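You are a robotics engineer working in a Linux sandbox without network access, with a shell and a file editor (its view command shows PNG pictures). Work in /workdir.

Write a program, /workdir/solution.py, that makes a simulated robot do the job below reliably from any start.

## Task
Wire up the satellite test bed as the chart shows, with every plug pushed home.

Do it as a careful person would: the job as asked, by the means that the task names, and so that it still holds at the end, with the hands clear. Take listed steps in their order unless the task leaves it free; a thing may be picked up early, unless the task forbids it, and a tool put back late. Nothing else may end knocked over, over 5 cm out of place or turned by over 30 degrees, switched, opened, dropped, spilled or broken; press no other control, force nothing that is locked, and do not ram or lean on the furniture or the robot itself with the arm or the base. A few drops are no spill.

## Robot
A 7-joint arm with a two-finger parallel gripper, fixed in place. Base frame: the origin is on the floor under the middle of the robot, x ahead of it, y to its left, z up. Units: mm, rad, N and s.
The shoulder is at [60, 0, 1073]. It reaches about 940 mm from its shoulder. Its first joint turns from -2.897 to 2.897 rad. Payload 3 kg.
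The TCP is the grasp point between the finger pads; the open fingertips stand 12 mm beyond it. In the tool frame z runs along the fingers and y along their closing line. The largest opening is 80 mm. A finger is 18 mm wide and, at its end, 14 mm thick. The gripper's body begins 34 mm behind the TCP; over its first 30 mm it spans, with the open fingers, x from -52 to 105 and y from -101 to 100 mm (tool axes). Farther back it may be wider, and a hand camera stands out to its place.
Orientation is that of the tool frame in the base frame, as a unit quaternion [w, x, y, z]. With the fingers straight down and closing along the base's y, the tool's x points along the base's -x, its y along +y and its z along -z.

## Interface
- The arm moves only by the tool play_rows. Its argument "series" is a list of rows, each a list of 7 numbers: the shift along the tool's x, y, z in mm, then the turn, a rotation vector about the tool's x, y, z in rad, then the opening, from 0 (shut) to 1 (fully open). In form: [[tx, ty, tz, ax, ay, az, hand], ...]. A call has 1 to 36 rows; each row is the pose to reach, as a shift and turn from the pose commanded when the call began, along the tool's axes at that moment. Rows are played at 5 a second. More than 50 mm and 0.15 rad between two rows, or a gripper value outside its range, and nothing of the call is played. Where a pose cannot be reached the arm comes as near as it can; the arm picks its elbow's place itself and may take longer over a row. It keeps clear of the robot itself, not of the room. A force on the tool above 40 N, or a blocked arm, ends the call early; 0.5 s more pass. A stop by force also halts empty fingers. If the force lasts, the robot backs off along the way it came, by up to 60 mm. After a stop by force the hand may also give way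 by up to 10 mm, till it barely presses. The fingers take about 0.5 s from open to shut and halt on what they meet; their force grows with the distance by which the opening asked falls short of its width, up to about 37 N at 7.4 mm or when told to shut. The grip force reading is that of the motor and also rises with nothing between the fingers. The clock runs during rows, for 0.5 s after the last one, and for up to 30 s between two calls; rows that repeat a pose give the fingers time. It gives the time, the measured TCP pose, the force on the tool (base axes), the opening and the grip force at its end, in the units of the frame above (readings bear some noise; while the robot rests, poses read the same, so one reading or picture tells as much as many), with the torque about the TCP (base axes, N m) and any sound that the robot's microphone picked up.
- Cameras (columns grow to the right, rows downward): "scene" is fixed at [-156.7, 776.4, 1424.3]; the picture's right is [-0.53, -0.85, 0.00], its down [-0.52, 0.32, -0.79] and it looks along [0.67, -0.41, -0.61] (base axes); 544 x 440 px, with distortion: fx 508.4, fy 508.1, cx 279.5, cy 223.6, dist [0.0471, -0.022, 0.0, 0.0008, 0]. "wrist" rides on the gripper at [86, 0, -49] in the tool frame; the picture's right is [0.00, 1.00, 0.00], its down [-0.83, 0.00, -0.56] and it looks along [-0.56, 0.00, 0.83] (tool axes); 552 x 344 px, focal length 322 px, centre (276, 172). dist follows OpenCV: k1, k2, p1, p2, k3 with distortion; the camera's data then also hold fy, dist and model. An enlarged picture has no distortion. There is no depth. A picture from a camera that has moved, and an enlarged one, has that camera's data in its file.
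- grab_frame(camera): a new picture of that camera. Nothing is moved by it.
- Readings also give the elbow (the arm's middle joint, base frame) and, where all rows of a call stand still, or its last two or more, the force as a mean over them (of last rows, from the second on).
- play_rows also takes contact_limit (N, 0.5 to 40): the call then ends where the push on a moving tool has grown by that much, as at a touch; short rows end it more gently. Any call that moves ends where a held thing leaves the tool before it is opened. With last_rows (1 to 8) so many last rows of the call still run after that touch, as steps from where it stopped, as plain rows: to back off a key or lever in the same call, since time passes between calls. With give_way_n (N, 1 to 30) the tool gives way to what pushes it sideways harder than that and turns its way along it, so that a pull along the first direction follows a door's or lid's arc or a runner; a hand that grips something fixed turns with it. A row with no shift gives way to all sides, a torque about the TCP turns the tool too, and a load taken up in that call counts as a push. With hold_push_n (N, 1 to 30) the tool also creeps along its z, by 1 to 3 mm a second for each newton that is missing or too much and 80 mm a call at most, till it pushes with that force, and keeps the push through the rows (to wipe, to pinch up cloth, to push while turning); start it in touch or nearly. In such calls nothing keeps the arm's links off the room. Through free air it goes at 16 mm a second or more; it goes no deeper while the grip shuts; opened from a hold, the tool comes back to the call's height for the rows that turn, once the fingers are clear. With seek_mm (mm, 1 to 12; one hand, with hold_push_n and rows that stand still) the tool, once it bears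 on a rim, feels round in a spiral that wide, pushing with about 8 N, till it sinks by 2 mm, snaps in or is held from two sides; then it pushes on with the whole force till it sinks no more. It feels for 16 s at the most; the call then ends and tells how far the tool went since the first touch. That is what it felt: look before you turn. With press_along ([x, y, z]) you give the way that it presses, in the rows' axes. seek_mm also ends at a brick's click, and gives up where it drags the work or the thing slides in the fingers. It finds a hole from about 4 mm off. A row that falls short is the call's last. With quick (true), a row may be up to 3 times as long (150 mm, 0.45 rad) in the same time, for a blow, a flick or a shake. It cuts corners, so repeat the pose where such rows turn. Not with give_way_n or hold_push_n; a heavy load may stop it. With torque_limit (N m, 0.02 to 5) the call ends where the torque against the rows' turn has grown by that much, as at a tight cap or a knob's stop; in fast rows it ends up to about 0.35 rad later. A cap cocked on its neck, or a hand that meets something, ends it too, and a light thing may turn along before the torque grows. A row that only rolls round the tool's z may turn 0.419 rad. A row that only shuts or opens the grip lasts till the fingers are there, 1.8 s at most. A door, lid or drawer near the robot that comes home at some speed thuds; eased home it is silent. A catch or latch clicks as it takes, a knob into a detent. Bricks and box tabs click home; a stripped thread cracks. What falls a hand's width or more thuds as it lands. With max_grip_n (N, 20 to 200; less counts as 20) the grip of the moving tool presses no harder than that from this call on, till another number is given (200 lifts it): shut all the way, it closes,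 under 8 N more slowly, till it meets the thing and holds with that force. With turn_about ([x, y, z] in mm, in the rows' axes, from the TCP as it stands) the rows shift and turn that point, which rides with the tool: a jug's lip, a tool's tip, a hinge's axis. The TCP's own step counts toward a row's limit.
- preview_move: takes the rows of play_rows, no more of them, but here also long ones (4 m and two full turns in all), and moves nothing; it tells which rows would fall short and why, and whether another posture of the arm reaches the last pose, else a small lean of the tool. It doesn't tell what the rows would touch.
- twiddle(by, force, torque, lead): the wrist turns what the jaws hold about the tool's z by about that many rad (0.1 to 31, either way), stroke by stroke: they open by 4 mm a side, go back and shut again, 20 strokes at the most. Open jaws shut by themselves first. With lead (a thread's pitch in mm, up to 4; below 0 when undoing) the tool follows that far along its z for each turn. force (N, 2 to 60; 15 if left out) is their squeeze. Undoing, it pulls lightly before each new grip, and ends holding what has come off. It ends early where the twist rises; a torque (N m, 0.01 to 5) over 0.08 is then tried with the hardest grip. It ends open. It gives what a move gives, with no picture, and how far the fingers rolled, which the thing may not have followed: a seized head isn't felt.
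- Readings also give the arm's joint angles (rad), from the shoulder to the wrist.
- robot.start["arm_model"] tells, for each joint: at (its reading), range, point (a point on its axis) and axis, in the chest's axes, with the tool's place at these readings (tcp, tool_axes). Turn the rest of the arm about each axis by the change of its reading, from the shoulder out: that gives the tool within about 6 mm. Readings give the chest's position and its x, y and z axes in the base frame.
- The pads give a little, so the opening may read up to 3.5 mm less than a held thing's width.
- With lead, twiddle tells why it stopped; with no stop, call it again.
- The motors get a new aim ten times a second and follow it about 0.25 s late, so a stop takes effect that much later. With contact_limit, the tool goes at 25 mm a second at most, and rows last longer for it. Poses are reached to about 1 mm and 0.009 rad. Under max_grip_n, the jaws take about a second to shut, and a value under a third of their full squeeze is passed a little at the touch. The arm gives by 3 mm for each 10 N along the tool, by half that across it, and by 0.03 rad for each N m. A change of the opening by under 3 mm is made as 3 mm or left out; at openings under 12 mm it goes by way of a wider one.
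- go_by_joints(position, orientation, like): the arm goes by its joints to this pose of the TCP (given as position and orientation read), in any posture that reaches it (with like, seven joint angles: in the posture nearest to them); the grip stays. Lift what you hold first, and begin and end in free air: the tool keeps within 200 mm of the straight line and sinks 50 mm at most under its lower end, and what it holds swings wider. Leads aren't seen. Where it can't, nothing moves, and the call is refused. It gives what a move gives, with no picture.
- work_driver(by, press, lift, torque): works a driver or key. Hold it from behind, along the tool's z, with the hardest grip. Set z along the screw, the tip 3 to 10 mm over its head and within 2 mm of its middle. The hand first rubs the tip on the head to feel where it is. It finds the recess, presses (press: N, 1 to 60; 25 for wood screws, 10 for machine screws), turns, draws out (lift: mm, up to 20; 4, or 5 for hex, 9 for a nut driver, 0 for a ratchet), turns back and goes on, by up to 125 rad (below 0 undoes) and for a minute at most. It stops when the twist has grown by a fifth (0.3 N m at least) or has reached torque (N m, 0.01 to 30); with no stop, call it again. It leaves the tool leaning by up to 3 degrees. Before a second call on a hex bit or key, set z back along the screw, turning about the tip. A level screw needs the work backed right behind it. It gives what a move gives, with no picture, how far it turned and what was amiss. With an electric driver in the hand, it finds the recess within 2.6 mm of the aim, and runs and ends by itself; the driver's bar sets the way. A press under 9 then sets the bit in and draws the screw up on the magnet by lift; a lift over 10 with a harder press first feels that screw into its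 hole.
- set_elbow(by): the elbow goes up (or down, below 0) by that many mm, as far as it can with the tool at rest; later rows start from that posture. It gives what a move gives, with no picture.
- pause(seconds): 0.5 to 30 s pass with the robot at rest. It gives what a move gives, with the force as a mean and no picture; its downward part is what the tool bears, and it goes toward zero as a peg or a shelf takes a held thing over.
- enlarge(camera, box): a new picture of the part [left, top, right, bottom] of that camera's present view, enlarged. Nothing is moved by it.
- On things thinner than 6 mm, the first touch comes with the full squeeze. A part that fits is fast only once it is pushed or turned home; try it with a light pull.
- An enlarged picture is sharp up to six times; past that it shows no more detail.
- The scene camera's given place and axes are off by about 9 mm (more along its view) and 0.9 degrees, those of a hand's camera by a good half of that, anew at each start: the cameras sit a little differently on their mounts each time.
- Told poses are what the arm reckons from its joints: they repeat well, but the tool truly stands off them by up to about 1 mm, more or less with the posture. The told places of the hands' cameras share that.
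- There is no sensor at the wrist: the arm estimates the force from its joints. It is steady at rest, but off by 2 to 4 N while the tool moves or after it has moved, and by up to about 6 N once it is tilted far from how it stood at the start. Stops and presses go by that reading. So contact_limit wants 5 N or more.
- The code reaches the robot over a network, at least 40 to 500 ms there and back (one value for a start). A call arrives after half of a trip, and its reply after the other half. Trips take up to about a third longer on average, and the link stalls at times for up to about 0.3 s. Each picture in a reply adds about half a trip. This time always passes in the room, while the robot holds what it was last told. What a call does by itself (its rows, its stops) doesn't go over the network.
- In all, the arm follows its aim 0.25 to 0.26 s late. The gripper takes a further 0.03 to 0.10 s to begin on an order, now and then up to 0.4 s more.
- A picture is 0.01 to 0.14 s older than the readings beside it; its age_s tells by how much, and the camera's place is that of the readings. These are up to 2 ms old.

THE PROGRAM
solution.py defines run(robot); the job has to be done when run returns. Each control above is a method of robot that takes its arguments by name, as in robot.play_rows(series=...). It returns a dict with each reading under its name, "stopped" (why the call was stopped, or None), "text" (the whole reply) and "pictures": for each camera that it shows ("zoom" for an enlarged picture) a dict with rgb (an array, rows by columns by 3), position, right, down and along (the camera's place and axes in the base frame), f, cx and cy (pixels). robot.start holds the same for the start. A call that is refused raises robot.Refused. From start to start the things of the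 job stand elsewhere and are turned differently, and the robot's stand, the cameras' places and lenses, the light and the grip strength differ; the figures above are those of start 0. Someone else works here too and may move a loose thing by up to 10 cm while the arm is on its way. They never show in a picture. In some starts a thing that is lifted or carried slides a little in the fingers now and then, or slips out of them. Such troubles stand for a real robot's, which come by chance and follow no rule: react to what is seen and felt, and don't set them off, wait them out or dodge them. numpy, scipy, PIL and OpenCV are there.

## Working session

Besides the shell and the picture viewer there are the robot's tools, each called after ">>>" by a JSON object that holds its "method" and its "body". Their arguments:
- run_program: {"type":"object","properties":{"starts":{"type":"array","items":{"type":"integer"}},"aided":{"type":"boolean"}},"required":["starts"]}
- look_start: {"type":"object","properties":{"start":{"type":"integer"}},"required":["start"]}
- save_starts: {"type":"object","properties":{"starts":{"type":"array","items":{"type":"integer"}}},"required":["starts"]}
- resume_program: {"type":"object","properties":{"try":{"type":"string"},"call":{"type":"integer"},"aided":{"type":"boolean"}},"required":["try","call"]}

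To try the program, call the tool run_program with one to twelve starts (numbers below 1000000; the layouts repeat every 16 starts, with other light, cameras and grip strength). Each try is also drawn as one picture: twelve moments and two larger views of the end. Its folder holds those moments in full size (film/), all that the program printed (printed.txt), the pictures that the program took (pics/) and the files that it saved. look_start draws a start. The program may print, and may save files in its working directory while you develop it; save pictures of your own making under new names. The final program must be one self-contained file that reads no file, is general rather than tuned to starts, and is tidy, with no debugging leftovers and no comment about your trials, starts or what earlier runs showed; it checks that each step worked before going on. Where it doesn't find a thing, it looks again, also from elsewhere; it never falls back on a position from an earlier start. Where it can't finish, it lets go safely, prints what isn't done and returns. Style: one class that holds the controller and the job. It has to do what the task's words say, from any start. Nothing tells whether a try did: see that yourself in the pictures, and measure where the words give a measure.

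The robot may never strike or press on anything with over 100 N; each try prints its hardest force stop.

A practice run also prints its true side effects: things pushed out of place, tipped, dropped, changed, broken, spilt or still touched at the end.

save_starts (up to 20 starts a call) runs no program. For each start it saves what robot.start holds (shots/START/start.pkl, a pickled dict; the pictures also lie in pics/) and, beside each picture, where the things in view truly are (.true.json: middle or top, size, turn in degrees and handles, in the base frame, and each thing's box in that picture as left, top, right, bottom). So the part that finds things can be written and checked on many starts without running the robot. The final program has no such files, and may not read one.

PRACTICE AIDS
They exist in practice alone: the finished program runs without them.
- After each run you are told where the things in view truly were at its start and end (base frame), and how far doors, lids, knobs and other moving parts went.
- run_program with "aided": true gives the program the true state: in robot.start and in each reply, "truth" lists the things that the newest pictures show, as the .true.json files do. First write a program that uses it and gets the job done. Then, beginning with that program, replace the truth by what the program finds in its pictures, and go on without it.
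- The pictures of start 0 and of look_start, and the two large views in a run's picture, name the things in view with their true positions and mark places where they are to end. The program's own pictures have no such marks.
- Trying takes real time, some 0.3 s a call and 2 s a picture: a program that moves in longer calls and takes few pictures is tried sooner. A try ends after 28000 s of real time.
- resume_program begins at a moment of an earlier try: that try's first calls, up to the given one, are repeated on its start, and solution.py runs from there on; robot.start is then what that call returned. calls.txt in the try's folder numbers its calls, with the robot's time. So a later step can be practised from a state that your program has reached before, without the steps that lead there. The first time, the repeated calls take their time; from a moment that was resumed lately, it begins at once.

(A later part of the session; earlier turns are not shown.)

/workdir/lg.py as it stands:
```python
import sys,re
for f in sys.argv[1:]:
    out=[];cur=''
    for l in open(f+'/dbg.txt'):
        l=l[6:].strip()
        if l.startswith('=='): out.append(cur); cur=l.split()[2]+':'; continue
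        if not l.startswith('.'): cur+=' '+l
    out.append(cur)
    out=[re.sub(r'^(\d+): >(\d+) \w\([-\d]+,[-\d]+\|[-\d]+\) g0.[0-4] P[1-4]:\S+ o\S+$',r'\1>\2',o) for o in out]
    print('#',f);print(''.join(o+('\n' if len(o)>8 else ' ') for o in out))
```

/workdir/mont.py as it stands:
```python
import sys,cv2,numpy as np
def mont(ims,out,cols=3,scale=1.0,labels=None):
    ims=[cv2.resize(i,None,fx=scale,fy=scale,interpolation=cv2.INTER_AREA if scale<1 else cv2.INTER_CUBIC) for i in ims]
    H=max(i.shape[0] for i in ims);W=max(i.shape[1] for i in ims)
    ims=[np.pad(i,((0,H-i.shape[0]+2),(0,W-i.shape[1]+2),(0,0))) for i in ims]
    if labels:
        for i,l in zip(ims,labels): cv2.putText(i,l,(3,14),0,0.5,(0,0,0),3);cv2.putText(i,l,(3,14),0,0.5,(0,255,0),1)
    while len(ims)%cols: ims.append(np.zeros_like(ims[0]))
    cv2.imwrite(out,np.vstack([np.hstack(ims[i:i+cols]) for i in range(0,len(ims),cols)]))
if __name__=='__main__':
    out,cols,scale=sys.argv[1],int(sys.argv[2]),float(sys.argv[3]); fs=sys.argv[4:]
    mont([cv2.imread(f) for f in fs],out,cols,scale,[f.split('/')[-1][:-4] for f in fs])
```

>>> {"method": "run_program", "body": {"starts": [32,39,26,28,33,36,53,45]}}

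```text
start 32: the program ran to its end; ended at 1138 s after 634 calls; force stops 0; side effects: none; picture: runs/018_start32/film.png
truly, at the start (base frame, mm): yellow coax lead middle [314.0, 332.0, 743.0]; yellow coax plug middle [362.0, 446.0, 747.0], turned -37.0 degrees; yellow coax plug middle [410.0, 411.0, 747.0], turned -37.0 degrees; red power lead middle [244.0, 430.0, 743.0]; red power plug middle [241.0, 551.0, 747.0], turned -13.0 degrees; red power plug middle [299.0, 538.0, 747.0], turned -13.0 degrees; red power lead middle [596.0, 190.0, 744.0]; red power plug middle [609.0, 305.0, 747.0], turned -19.0 degrees; red power plug middle [666.0, 285.0, 747.0], turned -19.0 degrees; red power lead middle [534.0, 129.0, 743.0]; red power plug middle [630.0, 203.0, 747.0], turned -67.0 degrees; red power plug middle [653.0, 148.0, 747.0], turned -67.0 degrees; blue data lead middle [457.0, 288.0, 743.0]; blue data plug middle [486.0, 405.0, 747.0], turned -28.0 degrees; blue data plug middle [539.0, 377.0, 747.0], turned -28.0 degrees; blue data lead middle [737.0, 34.0, 743.0]
truly, at the end (base frame, mm): yellow coax lead middle [309.0, 518.0, 754.0]; yellow coax plug middle [363.0, 631.0, 770.0], turned -45.0 degrees; yellow coax plug middle [416.0, 578.0, 770.0], turned -45.0 degrees; red power lead middle [432.0, 394.0, 753.0]; red power plug middle [485.0, 506.0, 770.0], turned -45.0 degrees; red power plug middle [545.0, 446.0, 770.0], turned -45.0 degrees; red power lead middle [628.0, 250.0, 755.0]; red power plug middle [615.0, 375.0, 770.0], turned -46.0 degrees; red power plug middle [802.0, 188.0, 770.0], turned -47.0 degrees; red power lead middle [588.0, 260.0, 755.0]; red power plug middle [580.0, 411.0, 770.0], turned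 -45.0 degrees; red power plug middle [711.0, 280.0, 770.0], turned -45.0 degrees; blue data lead middle [502.0, 373.0, 753.0]; blue data plug middle [449.0, 541.0, 770.0], turned -44.0 degrees; blue data plug middle [676.0, 315.0, 770.0], turned -46.0 degrees; blue data lead middle [711.0, 117.0, 753.0]
The test bed is wired as the chart shows, with every plug home.

start 39: the program ran to its end; ended at 1152 s after 643 calls; force stops 0; side effects: none; picture: runs/018_start39/film.png
truly, at the start (base frame, mm): yellow coax lead middle [207.0, 482.0, 743.0]; yellow coax plug middle [289.0, 574.0, 747.0], turned -56.0 degrees; yellow coax plug middle [323.0, 525.0, 747.0], turned -56.0 degrees; red power lead middle [108.0, 700.0, 743.0]; red power plug middle [219.0, 747.0, 747.0], turned -81.0 degrees; red power plug middle [228.0, 688.0, 747.0], turned -81.0 degrees; red power lead middle [523.0, 322.0, 743.0]; red power plug middle [530.0, 443.0, 747.0], turned -17.0 degrees; red power plug middle [587.0, 425.0, 747.0], turned -17.0 degrees; red power lead middle [549.0, 185.0, 743.0]; red power plug middle [553.0, 306.0, 747.0], turned -16.0 degrees; red power plug middle [611.0, 289.0, 747.0], turned -16.0 degrees; blue data lead middle [366.0, 533.0, 743.0]; blue data plug middle [388.0, 658.0, 747.0], turned -57.0 degrees; blue data plug middle [420.0, 607.0, 747.0], turned -57.0 degrees; blue data lead middle [603.0, 226.0, 747.0]
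truly, at the end (base frame, mm): yellow coax lead middle [241.0, 663.0, 774.0]; yellow coax plug middle [292.0, 773.0, 770.0], turned -45.0 degrees; yellow coax plug middle [345.0, 720.0, 770.0], turned -45.0 degrees; red power lead middle [359.0, 538.0, 757.0]; red power plug middle [414.0, 648.0, 770.0], turned -45.0 degrees; red power plug middle [474.0, 587.0, 770.0], turned -45.0 degrees; red power lead middle [498.0, 406.0, 752.0]; red power plug middle [510.0, 552.0, 770.0], turned -45.0 degrees; red power plug middle [640.0, 421.0, 770.0], turned -45.0 degrees; red power lead middle [568.0, 352.0, 756.0]; red power plug middle [545.0, 517.0, 770.0], turned -45.0 degrees; red power plug middle [732.0, 329.0, 770.0], turned -46.0 degrees; blue data lead middle [430.0, 524.0, 759.0]; blue data plug middle [378.0, 682.0, 769.0], turned -44.0 degrees; blue data plug middle [605.0, 456.0, 770.0], turned -45.0 degrees; blue data lead middle [642.0, 256.0, 756.0]
The test bed is wired as the chart shows, with every plug home.

start 26: the program ran to its end; ended at 1076 s after 616 calls; force stops 2, the hardest at 79 N; side effects: none; picture: runs/018_start26/film.png
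truly, at the start (base frame, mm): yellow coax lead middle [116.0, 497.0, 744.0]; yellow coax plug middle [181.0, 602.0, 747.0], turned -46.0 degrees; yellow coax plug middle [223.0, 559.0, 747.0], turned -47.0 degrees; red power lead middle [111.0, 600.0, 743.0]; red power plug middle [131.0, 719.0, 747.0], turned -23.0 degrees; red power plug middle [186.0, 695.0, 747.0], turned -23.0 degrees; red power lead middle [328.0, 380.0, 743.0]; red power plug middle [423.0, 461.0, 747.0], turned -70.0 degrees; red power plug middle [443.0, 405.0, 747.0], turned -70.0 degrees; red power lead middle [392.0, 161.0, 743.0]; red power plug middle [414.0, 280.0, 747.0], turned -25.0 degrees; red power plug middle [468.0, 255.0, 747.0], turned -25.0 degrees; blue data lead middle [213.0, 419.0, 743.0]; blue data plug middle [307.0, 494.0, 747.0], turned -66.0 degrees; blue data plug middle [332.0, 439.0, 747.0], turned -66.0 degrees; blue data lead middle [547.0, 146.0, 743.0]
truly, at the end (base frame, mm): yellow coax lead middle [126.0, 630.0, 754.0]; yellow coax plug middle [186.0, 738.0, 770.0], turned -45.0 degrees; yellow coax plug middle [239.0, 684.0, 770.0], turned -45.0 degrees; red power lead middle [259.0, 497.0, 754.0]; red power plug middle [308.0, 612.0, 770.0], turned -45.0 degrees; red power plug middle [368.0, 552.0, 770.0], turned -45.0 degrees; red power lead middle [464.0, 314.0, 755.0]; red power plug middle [439.0, 481.0, 770.0], turned -45.0 degrees; red power plug middle [626.0, 294.0, 770.0], turned -45.0 degrees; red power lead middle [392.0, 373.0, 752.0]; red power plug middle [403.0, 517.0, 770.0], turned -45.0 degrees; red power plug middle [534.0, 386.0, 770.0], turned -45.0 degrees; blue data lead middle [327.0, 475.0, 754.0]; blue data plug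 middle [272.0, 647.0, 770.0], turned -44.0 degrees; blue data plug middle [499.0, 421.0, 770.0], turned -45.0 degrees; blue data lead middle [534.0, 223.0, 753.0]
The test bed is wired as the chart shows, with every plug home.

start 28: the program ran to its end; ended at 1019 s after 586 calls; force stops 0; side effects: none; picture: runs/018_start28/film.png
truly, at the start (base frame, mm): yellow coax lead middle [423.0, 447.0, 743.0]; yellow coax plug middle [433.0, 571.0, 747.0], turned -19.0 degrees; yellow coax plug middle [490.0, 551.0, 747.0], turned -19.0 degrees; red power lead middle [255.0, 643.0, 743.0]; red power plug middle [364.0, 695.0, 747.0], turned -79.0 degrees; red power plug middle [375.0, 636.0, 747.0], turned -79.0 degrees; red power lead middle [594.0, 247.0, 743.0]; red power plug middle [641.0, 358.0, 747.0], turned -37.0 degrees; red power plug middle [688.0, 322.0, 747.0], turned -37.0 degrees; red power lead middle [720.0, 154.0, 748.0]; red power plug middle [758.0, 270.0, 747.0], turned -35.0 degrees; red power plug middle [807.0, 235.0, 747.0], turned -35.0 degrees; blue data lead middle [468.0, 288.0, 743.0]; blue data plug middle [491.0, 406.0, 747.0], turned -25.0 degrees; blue data plug middle [546.0, 381.0, 747.0], turned -25.0 degrees; blue data lead middle [673.0, 55.0, 743.0]
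truly, at the end (base frame, mm): yellow coax lead middle [382.0, 537.0, 755.0]; yellow coax plug middle [398.0, 667.0, 770.0], turned -45.0 degrees; yellow coax plug middle [451.0, 614.0, 770.0], turned -45.0 degrees; red power lead middle [461.0, 438.0, 753.0]; red power plug middle [520.0, 542.0, 770.0], turned -45.0 degrees; red power plug middle [580.0, 482.0, 770.0], turned -45.0 degrees; red power lead middle [602.0, 301.0, 752.0]; red power plug middle [616.0, 446.0, 770.0], turned -45.0 degrees; red power plug middle [746.0, 315.0, 770.0], turned -45.0 degrees; red power lead middle [676.0, 244.0, 756.0]; red power plug middle [651.0, 411.0, 770.0], turned -45.0 degrees; red power plug middle [838.0, 223.0, 770.0], turned -45.0 degrees; blue data lead middle [538.0, 403.0, 759.0]; blue data plug middle [485.0, 577.0, 770.0], turned -45.0 degrees; blue data plug middle [711.0, 350.0, 770.0], turned -45.0 degrees; blue data lead middle [744.0, 154.0, 754.0]
The test bed is wired as the chart shows, with every plug home.

start 33: the program ran to its end; ended at 1148 s after 671 calls; force stops 0; side effects: none; picture: runs/018_start33/film.png
truly, at the start (base frame, mm): yellow coax lead middle [248.0, 579.0, 743.0]; yellow coax plug middle [328.0, 673.0, 747.0], turned -54.0 degrees; yellow coax plug middle [363.0, 625.0, 747.0], turned -54.0 degrees; red power lead middle [146.0, 654.0, 743.0]; red power plug middle [236.0, 735.0, 747.0], turned -63.0 degrees; red power plug middle [264.0, 681.0, 747.0], turned -63.0 degrees; red power lead middle [512.0, 339.0, 743.0]; red power plug middle [545.0, 456.0, 747.0], turned -30.0 degrees; red power plug middle [597.0, 426.0, 747.0], turned -30.0 degrees; red power lead middle [564.0, 235.0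, 744.0]; red power plug middle [592.0, 353.0, 747.0], turned -27.0 degrees; red power plug middle [644.0, 326.0, 747.0], turned -28.0 degrees; blue data lead middle [329.0, 419.0, 743.0]; blue data plug middle [404.0, 515.0, 747.0], turned -52.0 degrees; blue data plug middle [440.0, 467.0, 747.0], turned -52.0 degrees; blue data lead middle [634.0, 175.0, 744.0]
truly, at the end (base frame, mm): yellow coax lead middle [232.0, 665.0, 754.0]; yellow coax plug middle [292.0, 773.0, 770.0], turned -45.0 degrees; yellow coax plug middle [345.0, 720.0, 770.0], turned -45.0 degrees; red power lead middle [365.0, 538.0, 750.0]; red power plug middle [414.0, 647.0, 770.0], turned -45.0 degrees; red power plug middle [474.0, 587.0, 770.0], turned -45.0 degrees; red power lead middle [563.0, 370.0, 756.0]; red power plug middle [545.0, 517.0, 770.0], turned -45.0 degrees; red power plug middle [732.0, 329.0, 770.0], turned -45.0 degrees; red power lead middle [507.0, 399.0, 752.0]; red power plug middle [510.0, 552.0, 770.0], turned -44.0 degrees; red power plug middle [640.0, 421.0, 770.0], turned -45.0 degrees; blue data lead middle [433.0, 509.0, 759.0]; blue data plug middle [379.0, 683.0, 770.0], turned -44.0 degrees; blue data plug middle [605.0, 456.0, 770.0], turned -45.0 degrees; blue data lead middle [622.0, 294.0, 757.0]
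The test bed is wired as the chart shows, with every plug home.

start 36: the program ran to its end; ended at 1955 s after 991 calls; force stops 0; side effects: none; picture: runs/018_start36/film.png
truly, at the start (base frame, mm): yellow coax lead middle [519.0, 113.0, 744.0]; yellow coax plug middle [650.0, 142.0, 747.0], turned -87.0 degrees; yellow coax plug middle [628.0, 78.0, 747.0], turned -92.0 degrees; red power lead middle [615.0, 157.0, 743.0]; red power plug middle [734.0, 132.0, 747.0], turned -115.0 degrees; red power plug middle [707.0, 78.0, 747.0], turned -113.0 degrees; red power lead middle [609.0, -104.0, 745.0]; red power plug middle [728.0, -163.0, 747.0], turned -120.0 degrees; red power plug middle [675.0, -185.0, 747.0], turned -124.0 degrees; red power lead middle [613.0, -284.0, 743.0]; red power plug middle [734.0, -276.0, 747.0], turned -100.0 degrees; red power plug middle [723.0, -335.0, 747.0], turned -100.0 degrees; blue data lead middle [607.0, -60.0, 743.0]; blue data plug middle [698.0, 19.0, 747.0], turned -65.0 degrees; blue data plug middle [724.0, -35.0, 747.0], turned -65.0 degrees; blue data lead middle [588.0, -464.0, 743.0]
truly, at the end (base frame, mm): yellow coax lead middle [635.0, 196.0, 753.0]; yellow coax plug middle [753.0, 240.0, 770.0], turned -90.0 degrees; yellow coax plug middle [753.0, 165.0, 770.0], turned -90.0 degrees; red power lead middle [652.0, 70.0, 757.0]; red power plug middle [751.0, 65.0, 770.0], turned -90.0 degrees; red power plug middle [751.0, -20.0, 770.0], turned -91.0 degrees; red power lead middle [650.0, -254.0, 756.0]; red power plug middle [751.0, -120.0, 770.0], turned -89.0 degrees; red power plug middle [750.0, -384.0, 770.0], turned -93.0 degrees; red power lead middle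 [638.0, -163.0, 753.0]; red power plug middle [751.0, -70.0, 770.0], turned -90.0 degrees; red power plug middle [751.0, -255.0, 770.0], turned -90.0 degrees; blue data lead middle [650.0, -297.0, 776.0]; blue data plug middle [715.0, -385.0, 752.0], turned 158.0 degrees; blue data plug middle [750.0, -206.0, 769.0], turned -88.0 degrees; blue data lead middle [635.0, -372.0, 752.0]
Not finished: dev limit. Sockets without a plug, counted from the left: [3].

start 53: the program ran to its end; ended at 974 s after 559 calls; force stops 0; side effects: none; picture: runs/018_start53/film.png
truly, at the start (base frame, mm): yellow coax lead middle [210.0, 598.0, 743.0]; yellow coax plug middle [314.0, 664.0, 747.0], turned -71.0 degrees; yellow coax plug middle [333.0, 607.0, 747.0], turned -71.0 degrees; red power lead middle [103.0, 723.0, 743.0]; red power plug middle [192.0, 805.0, 747.0], turned -62.0 degrees; red power plug middle [220.0, 752.0, 747.0], turned -62.0 degrees; red power lead middle [436.0, 436.0, 743.0]; red power plug middle [521.0, 522.0, 747.0], turned -59.0 degrees; red power plug middle [552.0, 471.0, 747.0], turned -59.0 degrees; red power lead middle [516.0, 354.0, 743.0]; red power plug middle [588.0, 451.0, 747.0], turned -51.0 degrees; red power plug middle [626.0, 404.0, 747.0], turned -51.0 degrees; blue data lead middle [338.0, 508.0, 743.0]; blue data plug middle [423.0, 595.0, 747.0], turned -59.0 degrees; blue data plug middle [454.0, 543.0, 747.0], turned -59.0 degrees; blue data lead middle [571.0, 141.0, 743.0]
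truly, at the end (base frame, mm): yellow coax lead middle [252.0, 678.0, 755.0]; yellow coax plug middle [257.0, 808.0, 770.0], turned -45.0 degrees; yellow coax plug middle [310.0, 755.0, 770.0], turned -45.0 degrees; red power lead middle [328.0, 569.0, 755.0]; red power plug middle [379.0, 683.0, 770.0], turned -45.0 degrees; red power plug middle [439.0, 623.0, 770.0], turned -45.0 degrees; red power lead middle [459.0, 445.0, 752.0]; red power plug middle [474.0, 587.0, 770.0], turned -45.0 degrees; red power plug middle [605.0, 457.0, 770.0], turned -45.0 degrees; red power lead middle [533.0, 387.0, 754.0]; red power plug middle [510.0, 552.0, 770.0], turned -45.0 degrees; red power plug middle [697.0, 365.0, 770.0], turned -45.0 degrees; blue data lead middle [393.0, 553.0, 759.0]; blue data plug middle [343.0, 718.0, 770.0], turned -45.0 degrees; blue data plug middle [569.0, 492.0, 770.0], turned -46.0 degrees; blue data lead middle [603.0, 296.0, 753.0]
The test bed is wired as the chart shows, with every plug home.

start 45: the program ran to its end; ended at 1280 s after 669 calls; force stops 0; side effects: none; picture: runs/018_start45/film.png
truly, at the start (base frame, mm): yellow coax lead middle [339.0, 398.0, 743.0]; yellow coax plug middle [412.0, 498.0, 747.0], turned -50.0 degrees; yellow coax plug middle [450.0, 452.0, 747.0], turned -50.0 degrees; red power lead middle [259.0, 518.0, 743.0]; red power plug middle [342.0, 607.0, 747.0], turned -57.0 degrees; red power plug middle [374.0, 557.0, 747.0], turned -57.0 degrees; red power lead middle [490.0, 179.0, 743.0]; red power plug middle [537.0, 293.0, 747.0], turned -36.0 degrees; red power plug middle [585.0, 254.0, 747.0], turned -38.0 degrees; red power lead middle [477.0, 93.0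, 741.0]; red power plug middle [524.0, 202.0, 747.0], turned -40.0 degrees; red power plug middle [572.0, 168.0, 747.0], turned -37.0 degrees; blue data lead middle [509.0, 286.0, 744.0]; blue data plug middle [597.0, 368.0, 747.0], turned -60.0 degrees; blue data plug middle [626.0, 315.0, 747.0], turned -60.0 degrees; blue data lead middle [691.0, -42.0, 743.0]
truly, at the end (base frame, mm): yellow coax lead middle [290.0, 596.0, 758.0]; yellow coax plug middle [363.0, 632.0, 770.0], turned -45.0 degrees; yellow coax plug middle [416.0, 579.0, 770.0], turned -45.0 degrees; red power lead middle [433.0, 394.0, 752.0]; red power plug middle [485.0, 506.0, 770.0], turned -45.0 degrees; red power plug middle [545.0, 446.0, 770.0], turned -45.0 degrees; red power lead middle [631.0, 232.0, 763.0]; red power plug middle [615.0, 375.0, 770.0], turned -44.0 degrees; red power plug middle [803.0, 187.0, 770.0], turned -43.0 degrees; red power lead middle [566.0, 267.0, 752.0]; red power plug middle [580.0, 411.0, 770.0], turned -45.0 degrees; red power plug middle [711.0, 280.0, 770.0], turned -45.0 degrees; blue data lead middle [502.0, 371.0, 756.0]; blue data plug middle [449.0, 541.0, 770.0], turned -45.0 degrees; blue data plug middle [675.0, 315.0, 770.0], turned -46.0 degrees; blue data lead middle [712.0, 116.0, 753.0]
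The test bed is wired as the chart shows, with every plug home.
```

```bash
cd /workdir; python lg.py runs/018_*; python mont.py v/a.png 3 0.55 $(for d in runs/018_*; do ls $d/*_over.png | tail -1; done)
```

```text
# runs/018_start26
 1: >6 r(-44,-24|-25) g0.6[-1 -1 10]e0 P3:0.3 o-0.3
2>8 3>9 4>11 5>2 6: >10 r(-69,-79|-16) g0.0 B [-12.3 0.0 3.4] P4:0.1 o-0.8
7: >7 b(-121,27|-43) g0.0 B [-12.4 -0.4 3.3] B [-12.5 -0.3 3.2] P3:-0.1 o0.0
8>4 9: >3 r(-68,350|56) g0.5 P4:-0.8 o0.1
10: >5 NONE r(-136,-98|45)
11: >0 y(-131,219|-1) g3.5MAKESHIFT[0 0 7]e0 PUT_DOWN
12: >0 y(-140,230|-34) g1.3[0 0 7]e0 P4:-0.1 o0.3
13: >1 y(-113,188|-36) g1.2[-0 0 7]e-9 B [-14.5 0.1 4.2] P4:0.9 o0.4
14: >5 r(-138,-98|44) g4.1[1 -1 11]e-9 ! in close_on to False at [-135 -101 26] stopped in row 1: the force on the tool passed its limit at 79 N (the readings are from after the stop); the c FAILED gap_fits (14.1) ! in take to [-152 -117 29] at [-139 -105 25] stopped in row 3: the force on the tool passed its limit at 40 N (the readings are from after the stop); the c PUT_DOWN
15: UNWIND >5 NONE r(-122,-100|45) g4.7TOW[-87 -67][-97 12 6]e0
16>5 17: o0.7 PRESS_HOME -0.0 o0.7 o0.4 o0.3 o0.1 o0.1 o-0.1 o-0.0 o0.1 o-0.6 o-0.5 o-0.5 END real 1273 3-4 5-8 6-10 2-7 9-11 0-1 j [-0.3 0.9 -0.9 -0.1 -1.3] [2.5 2.8 0.4 2.0 1.8]

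# runs/018_start28
 1>4 2>10 3>5 4>0 5: >1 y(-30,188|20) g0.6[-1 1 10]e0 P4:0.8 o-0.1
6: VIEWS 2 >2 b(-133,86|19) g0.0 P4:-0.2 o0.2
7: VIEWS 2 >6 r(-42,-199|10) g0.0 P3:0.3 o-0.1
8: VIEWS 2 >8 r(-52,-107|-25) g0.3 P4:0.8 o0.2
9: VIEWS 2 >9 b(-132,-291|-15) g0.0 P4:-0.7 o0.1
10: VIEWS 2 >7 b(-109,34|-24) g1.6[-3 0 6]e-19 P3:-0.2 o0.2
11: VIEWS 2 >3 r(-38,351|27) g7.7TOW[-45 -23][-35 -0 6]e0
12: >3 r(-83,330|51) g1.9[-5 -0 8]e-19 P3:2.1 o-0.2
13: >11 b(-144,-346|-39) g0.5[-0 0 9]e0 P3:-0.1 o0.8 PRESS_HOME -0.5
14: o-0.3 o-0.2 o-0.3 o-0.1 o-0.1 o-0.0 o0.3 o-0.0 o0.0 o0.3 o0.2 o0.0 END real 1251 3-4 5-8 6-10 2-7 9-11 0-1 j [-0.2 0.8 -0.6 0.1 -0.9] [0.6 2.4 0.2 2.0 1.2]

# runs/018_start32
 1>6 2>10 3>1 4: >7 b(-71,32|16) g0.0 ! in carry to [-71 32 45] at [-71 31 45] stopped in row 7: the held thing left the tool; the commanded pose is now the measured one FAILED carry (0.0) PUT_DOWN
5>2 6: >7 b(-67,44|-26) g1.4[0 0 6]e0 P3:0.1 o-0.1
7>4 8>3 9: >5 r(-145,-164|-31) g1.5[3 0 6]e25 ! in carry to [-70 28 70] at [-70 21 70] guard FAILED carry (13.3) ! in put_down to [-78 20 14] at [-75 19 22] guard PUT_DOWN
10>8 11: >9 b(-52,-345|-12) g0.0 B [-13.0 -0.2 2.1] FAILED holds_well (23.4) FAILED insert (23.4) ! in put_down to [-82 -220 14] at [-82 -220 18] guard PUT_DOWN
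12>11 13: >9 b(-83,-219,13.1|11,-5,-9) g0.5[-7 1 7]e0 B [-14.6 0.2 4.6] P3:-0.1 o-0.3
14: >0 y(-81,283|21) g0.0 B [-14.5 -0.2 3.5] P4:1.4 o0.1
15: >5 r(-94,20,14.8|50,-7,-0) g0.5 B [-12.4 -0.0 0.9] B [-12.2 0.8 0.8] FAILED holds_well (12.9) FAILED insert (12.9) PUT_DOWN
16: >5 r(-141,24|25) g0.0 B [-12.2 -0.0 3.4] P3:-0.4 o-0.1
17: o-0.1 o-0.2 o-0.2 o-0.3 o-0.1 o-0.2 o0.3 o0.1 o-0.1 o-0.0 o0.4 o0.2 END real 1435 3-4 5-8 6-10 2-7 9-11 0-1 j [-0.1 0.8 -0.5 -0.1 -1.1] [0.5 2.6 0.3 2.0 0.8]

# runs/018_start33
 CHARTCALLS 28
1: >6 r(-61,-66|15) g0.0 B [-12.6 0.8 4.1] P3:0.3 o-0.1
2>4 3>5 4: >11 b(-79,-306|-62) g3.5MAKESHIFT[-0 -1 10]e0 PUT_DOWN
5>10 6: >7 b(-126,17|-7) g1.2[0 0 7]e-9 P3:0.0 o-0.2
7: >3 r(-77,335|51) g0.5 P4:0.2 o-0.3
8: VIEWS 2 >0 y(-62,243|-9) g0.1 P4:1.0 o-0.6
9: VIEWS 2 >1 y(-68,185|-24) g1.3[-3 -0 6]e-9 ! in take to [-96 195 18] at [-71 184 16] guard B [-14.6 0.0 3.9] P3:1.7 o-0.1
10: >2 b(-116,71|37) g4.2TOW[-55 -43][-62 -1 6]e0
11: >2 b(-172,33|53) g0.0 B None FAILED holds_well (23.1) FAILED insert (23.1) ! in put_down to [-142 117 14] at [-142 117 18] guard PUT_DOWN
12: >2 b(-139,116,7.2|39,3,0) g0.0 P4:1.0 o-0.3
13: >8 r(-45,-241|-41) g0.6[-1 -1 10]e0 P3:-0.1 o-0.2
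14: >9 b(-119,-300|-85) g4.5MAKESHIFT[-0 1 10]e15 ! in put_down to [-153 -299 18] at [-152 -299 30] guard PUT_DOWN
15: VIEWS 6 >9 b(-146,-303,18.5|-86,-12,3) g1.5[-2 -0 3]e-9 B [-14.2 0.1 3.2] P4:-0.5 o0.1
16>11 17: o-0.3 o-0.4 o0.1 o-0.2 o-0.3 o0.7 o0.2 o-0.3 o0.2 o0.3 o0.1 o0.4 END real 1473 3-4 5-8 6-10 2-7 9-11 0-1 j [-0.9 0.8 -0.6 0.1 -0.9] [0.5 2.5 0.8 2.0 1.3]

# runs/018_start36
 1: >6 r(-40,-64|-30) g0.6[-1 -1 10]e0 P3:-0.3 o-0.1
2: >7 b(-44,61|24) g0.5[-6 0 9]e0 P5[-6.8 -0.1 -0.2]:0.1 o0.1
3>4 4: >3 r(-30,230|-12) g0.3 B None FAILED holds_well (12.5) FAILED insert (12.5) ! in put_down to [-84 175 16] at [-84 174 19] guard PUT_DOWN
5: >3 r(-79,175,9.2|-1,7,-0) g0.0 P3:-0.3 o0.5
6: VIEWS 3 >0 y(-99,175,7.5|5,4,-0) g4.8TOW[-108 19][-114 31 5]e0
7: >0 y(-210,183,9.3|-21,-6,-0) g0.0 P3:0.4 o-0.1
8: >1 y(-140,151|-50) g0.0 B [-14.6 -0.2 4.0] P4:1.2 o-0.2
9>5 10: >8 r(-48,-226|-47) g0.6[-1 -1 10]e0 P3:-0.3 o-0.3
11>9 12>11 13: >10 r(-62,-102|-7) g7.1[-1 0 7]e0 B None P4:0.0 ! in withdraw to [-34 -288 210] at [-28 -285 162] guard o0.3
14: >2 b(-176,-231,15.7|-122,-16,57) g2.9TOPPLE[0 14 16]e-46 FAILED close_on (8.0)
15: >2 b(-155,-256,12.3|-101,0,89) g1.0TOPPLE[-0 -14 16]e46 FAILED close_on (8.0)
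16: >2 b(-183,-251,12.1|-115,-0,88) g1.1TOPPLE[0 14 16]e-46 FAILED close_on (8.0)
17: >2 b(-139,-265,12.3|-93,2,91) g1.0TOPPLE[0 -14 16]e46 FAILED close_on (8.0)
18: >2 b(-185,-259,12.2|-115,-0,89) g2.0TOPPLE[4 14 18]e-46 FAILED still_there (0.0) FAILED close_on (0.0)
19: >2 NONE b(-184,-262|-113) g7.7TOW[18 47][-55 -1 6]e0 ! in <genexpr> to [-164 -210 14] at [-163 -211 17] guard FAILED close_on (17.9)
20: >2 b(-184,-259,12.7|-116,-1,89) g3.8TOPPLE[0 14 16]e-46 FAILED close_on (8.0)
21: >2 b(-140,-269,12.5|-95,1,88) g1.1TOPPLE[0 14 16]e-46 FAILED close_on (8.0)
22: >2 b(-98,-278,14.4|-76,6,90) g1.0TOPPLE[-0 -14 16]e46 FAILED still_there (0.0) FAILED close_on (0.0)
23: >2 b(-98,-279,13.8|-76,6,91) g4.0TOPPLE[-0 14 16]e-46 FAILED close_on (8.0)
24: >2 b(-82,-277,13.3|-70,3,89) g1.0TOPPLE[-0 -14 16]e46 FAILED close_on (8.0)
25: >2 b(-122,-297,12.4|-86,0,90) g1.0TOPPLE[0 -14 16]e46 FAILED close_on (8.0)
26: >2 b(-162,-293,12.1|-101,-1,89) g1.5TOPPLE[0 14 16]e-46 FAILED close_on (8.0)
27: >2 b(-107,-290,12.2|-79,-1,89) g1.5TOPPLE[-0 14 16]e-46 FAILED close_on (8.0)
28: >2 b(-73,-279,14.0|-64,3,95) g2.1TOPPLE[-0 -14 16]e46 FAILED close_on (8.0)
29: >2 b(-113,-307,13.5|-82,4,89) g2.5TOPPLE[0 14 16]e-46 FAILED close_on (8.0)
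30: >2 b(-90,-306,14.4|-72,9,90) g1.0TOPPLE[-0 14 16]e-46 FAILED close_on (8.0)
31: >2 b(-58,-293,12.8|-35,2,90) g7.7TOW[-41 28][-49 -0 0]e0 ! in tow to [-137 -236 18] at [-101 -261 19] guard
32: UNWIND >2 b(-65,-295,12.4|-44,1,89) g7.9TOW[-36 35][-78 -1 0]e0 ! in tow to [-156 -207 17] at [-124 -236 19] guard
33: >2 b(-81,-302,13.7|-64,4,89) g2.0TOPPLE[-2 14 17]e-46 FAILED close_on (8.0)
34: VIEWS 6 >2 b(-52,-284,11.7|-30,1,91) g7.8TOW[-42 28][-158 8 2]e0 FAILED still_there (17.9) FAILED close_on (17.9)
35: VIEWS 6 >2 b(-52,-284,12.1|-33,-1,87) g7.9TOW[-40 30][-77 6 1]e0 ! in <genexpr> to [-113 -237 14] at [-112 -238 17] guard FAILED close_on (17.9) END real 2329 3-4 5-8 6-10 7-None 9-11 0-1 j [-1.3 0.8 -0.3 0.1 -2.3] [0.2 2.7 1.1 2.0 1.4]

# runs/018_start39
 CHARTCALLS 28
1>8 2: >2 b(-29,189|-11) g0.3 P5[-6.5 0.5 -0.4]:0.1 o-0.1
3>5 4>9 5>11 6>10 7: >6 r(-159,-120|45) g0.0 B [-5.6 0.1 5.5] B None FAILED holds_well (12.9) FAILED insert (12.9) PUT_DOWN
8>6 9>7 10: >1 y(-174,146,10.5|-8,-7,0) g0.0 P3:0.8 o0.0
11: >4 r(-120,325|-37) g0.6[0 0 9]e0 P3:0.4 o0.1
12: >0 y(-60,147|-65) g0.9[5 -1 10]e0 B None ! in carry to [-70 338 70] at [-67 202 68] guard FAILED carry (12.6) ! in put_down to [-126 205 17] at [-126 206 57] guard PUT_DOWN
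13: >3 r(-96,349|71) g0.5 P3:-0.1 o0.2
14: >0 y(-35,236|38) g4.9TOW[-102 42][-49 84 6]e0
15: >0 y(-163,320,9.1|32,-13,0) g0.1 P3:0.5 o0.7 PRESS_HOME -0.4
16: o0.9 PRESS_HOME -0.5 o0.5 o0.4 o0.2 o-0.3 o-0.1 o-0.1 o0.8 PRESS_HOME -0.6 o-0.1 o-0.1 o-0.4 o-0.4 END real 1435 3-4 5-8 6-10 2-7 9-11 0-1 j [-0.5 0.8 -0.2 0.1 -1.3] [0.2 2.4 0.5 2.0 1.4]

# runs/018_start45
 CHARTCALLS 28
1: >7 b(-53,-72|-17) g0.0 B [-12.4 -0.7 4.0] P5[-6.7 -0.3 -0.4]:0.1 o0.1
2>4 3>1 4: >3 r(-47,321|47) g0.7[-1 1 10]e0 B [-11.3 -0.1 4.6] P3:-1.3 o-0.0
5>0 6: >2 b(-36,-14,6.9|-15,0,-3) g0.3 NOSNAP[-6.7 0.1 -0.2]:-5.8 o6.1 PRESS_HOME -0.1
7>8 8>9 9>6 10>11 11>10 12: >5 r(-139,-76|62) g0.0 B [-11.0 -0.2 5.3] ! in take to [-151 -97 16] at [-143 -85 16] guard ! in carry to [-70 28 70] at [-108 -37 71] guard FAILED carry (12.7) ! in carry to [-166 -25 70] at [-123 -41 71] guard FAILED carry (12.7) ! in put_down to [-123 -41 14] at [-121 -41 21] guard PUT_DOWN
13: >5 r(-124,-53|36) g0.3 B [-9.4 0.0 2.8] ! in carry to [-70 28 70] at [-100 -24 71] guard FAILED carry (12.6) ! in carry to [-170 -12 70] at [-118 -27 70] guard FAILED carry (12.6) PUT_DOWN
14: >5 r(-82,-40,8.3|43,6,0) g3.0[-4 -1 8]e-31 FAILED close_on (18.7)
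15: >5 r(-57,-18,8.2|47,5,-0) g5.7TOW[-42 -27][-128 32 5]e0
16: >5 r(-72,-32,8.1|42,5,0) g5.5TOW[-91 -62][-113 17 5]e0
17: >5 r(-121,-99|23) g0.2 B [-11.3 -0.1 5.0] P3:-0.9 o-0.2
18: o-0.3 o-0.4 o-0.2 o-0.2 o-0.3 o-0.5 o0.6 o0.0 o0.2 o0.1 o1.0 PRESS_HOME 0.3 o0.1 END real 1639 3-4 5-8 6-10 2-7 9-11 0-1 j [-0.2 0.8 -0.8 0.0 -1.4] [0.7 2.5 0.3 2.0 1.3]

# runs/018_start53
 CHARTCALLS 28
1>0 2>2 3: >4 r(-81,325|-17) g5.8TOW[-49 7][-146 -21 6]e0
4>1 5>5 6>10 7>6 8>8 9: >7 b(-73,41|-55) g3.9TOW[-29 41][-39 0 6]e0
10>7 11>4 12>3 13>9 14>11 15: o-0.2 o-0.7 o-0.6 o-0.6 o-0.5 o-0.5 o-0.3 o-0.7 o-0.3 o-0.3 o-0.5 o-0.1 END real 1144 3-4 5-8 6-10 2-7 9-11 0-1 j [-0.2 0.8 -0.5 0.1 -0.5] [0.6 2.4 0.2 2.0 1.4]
```

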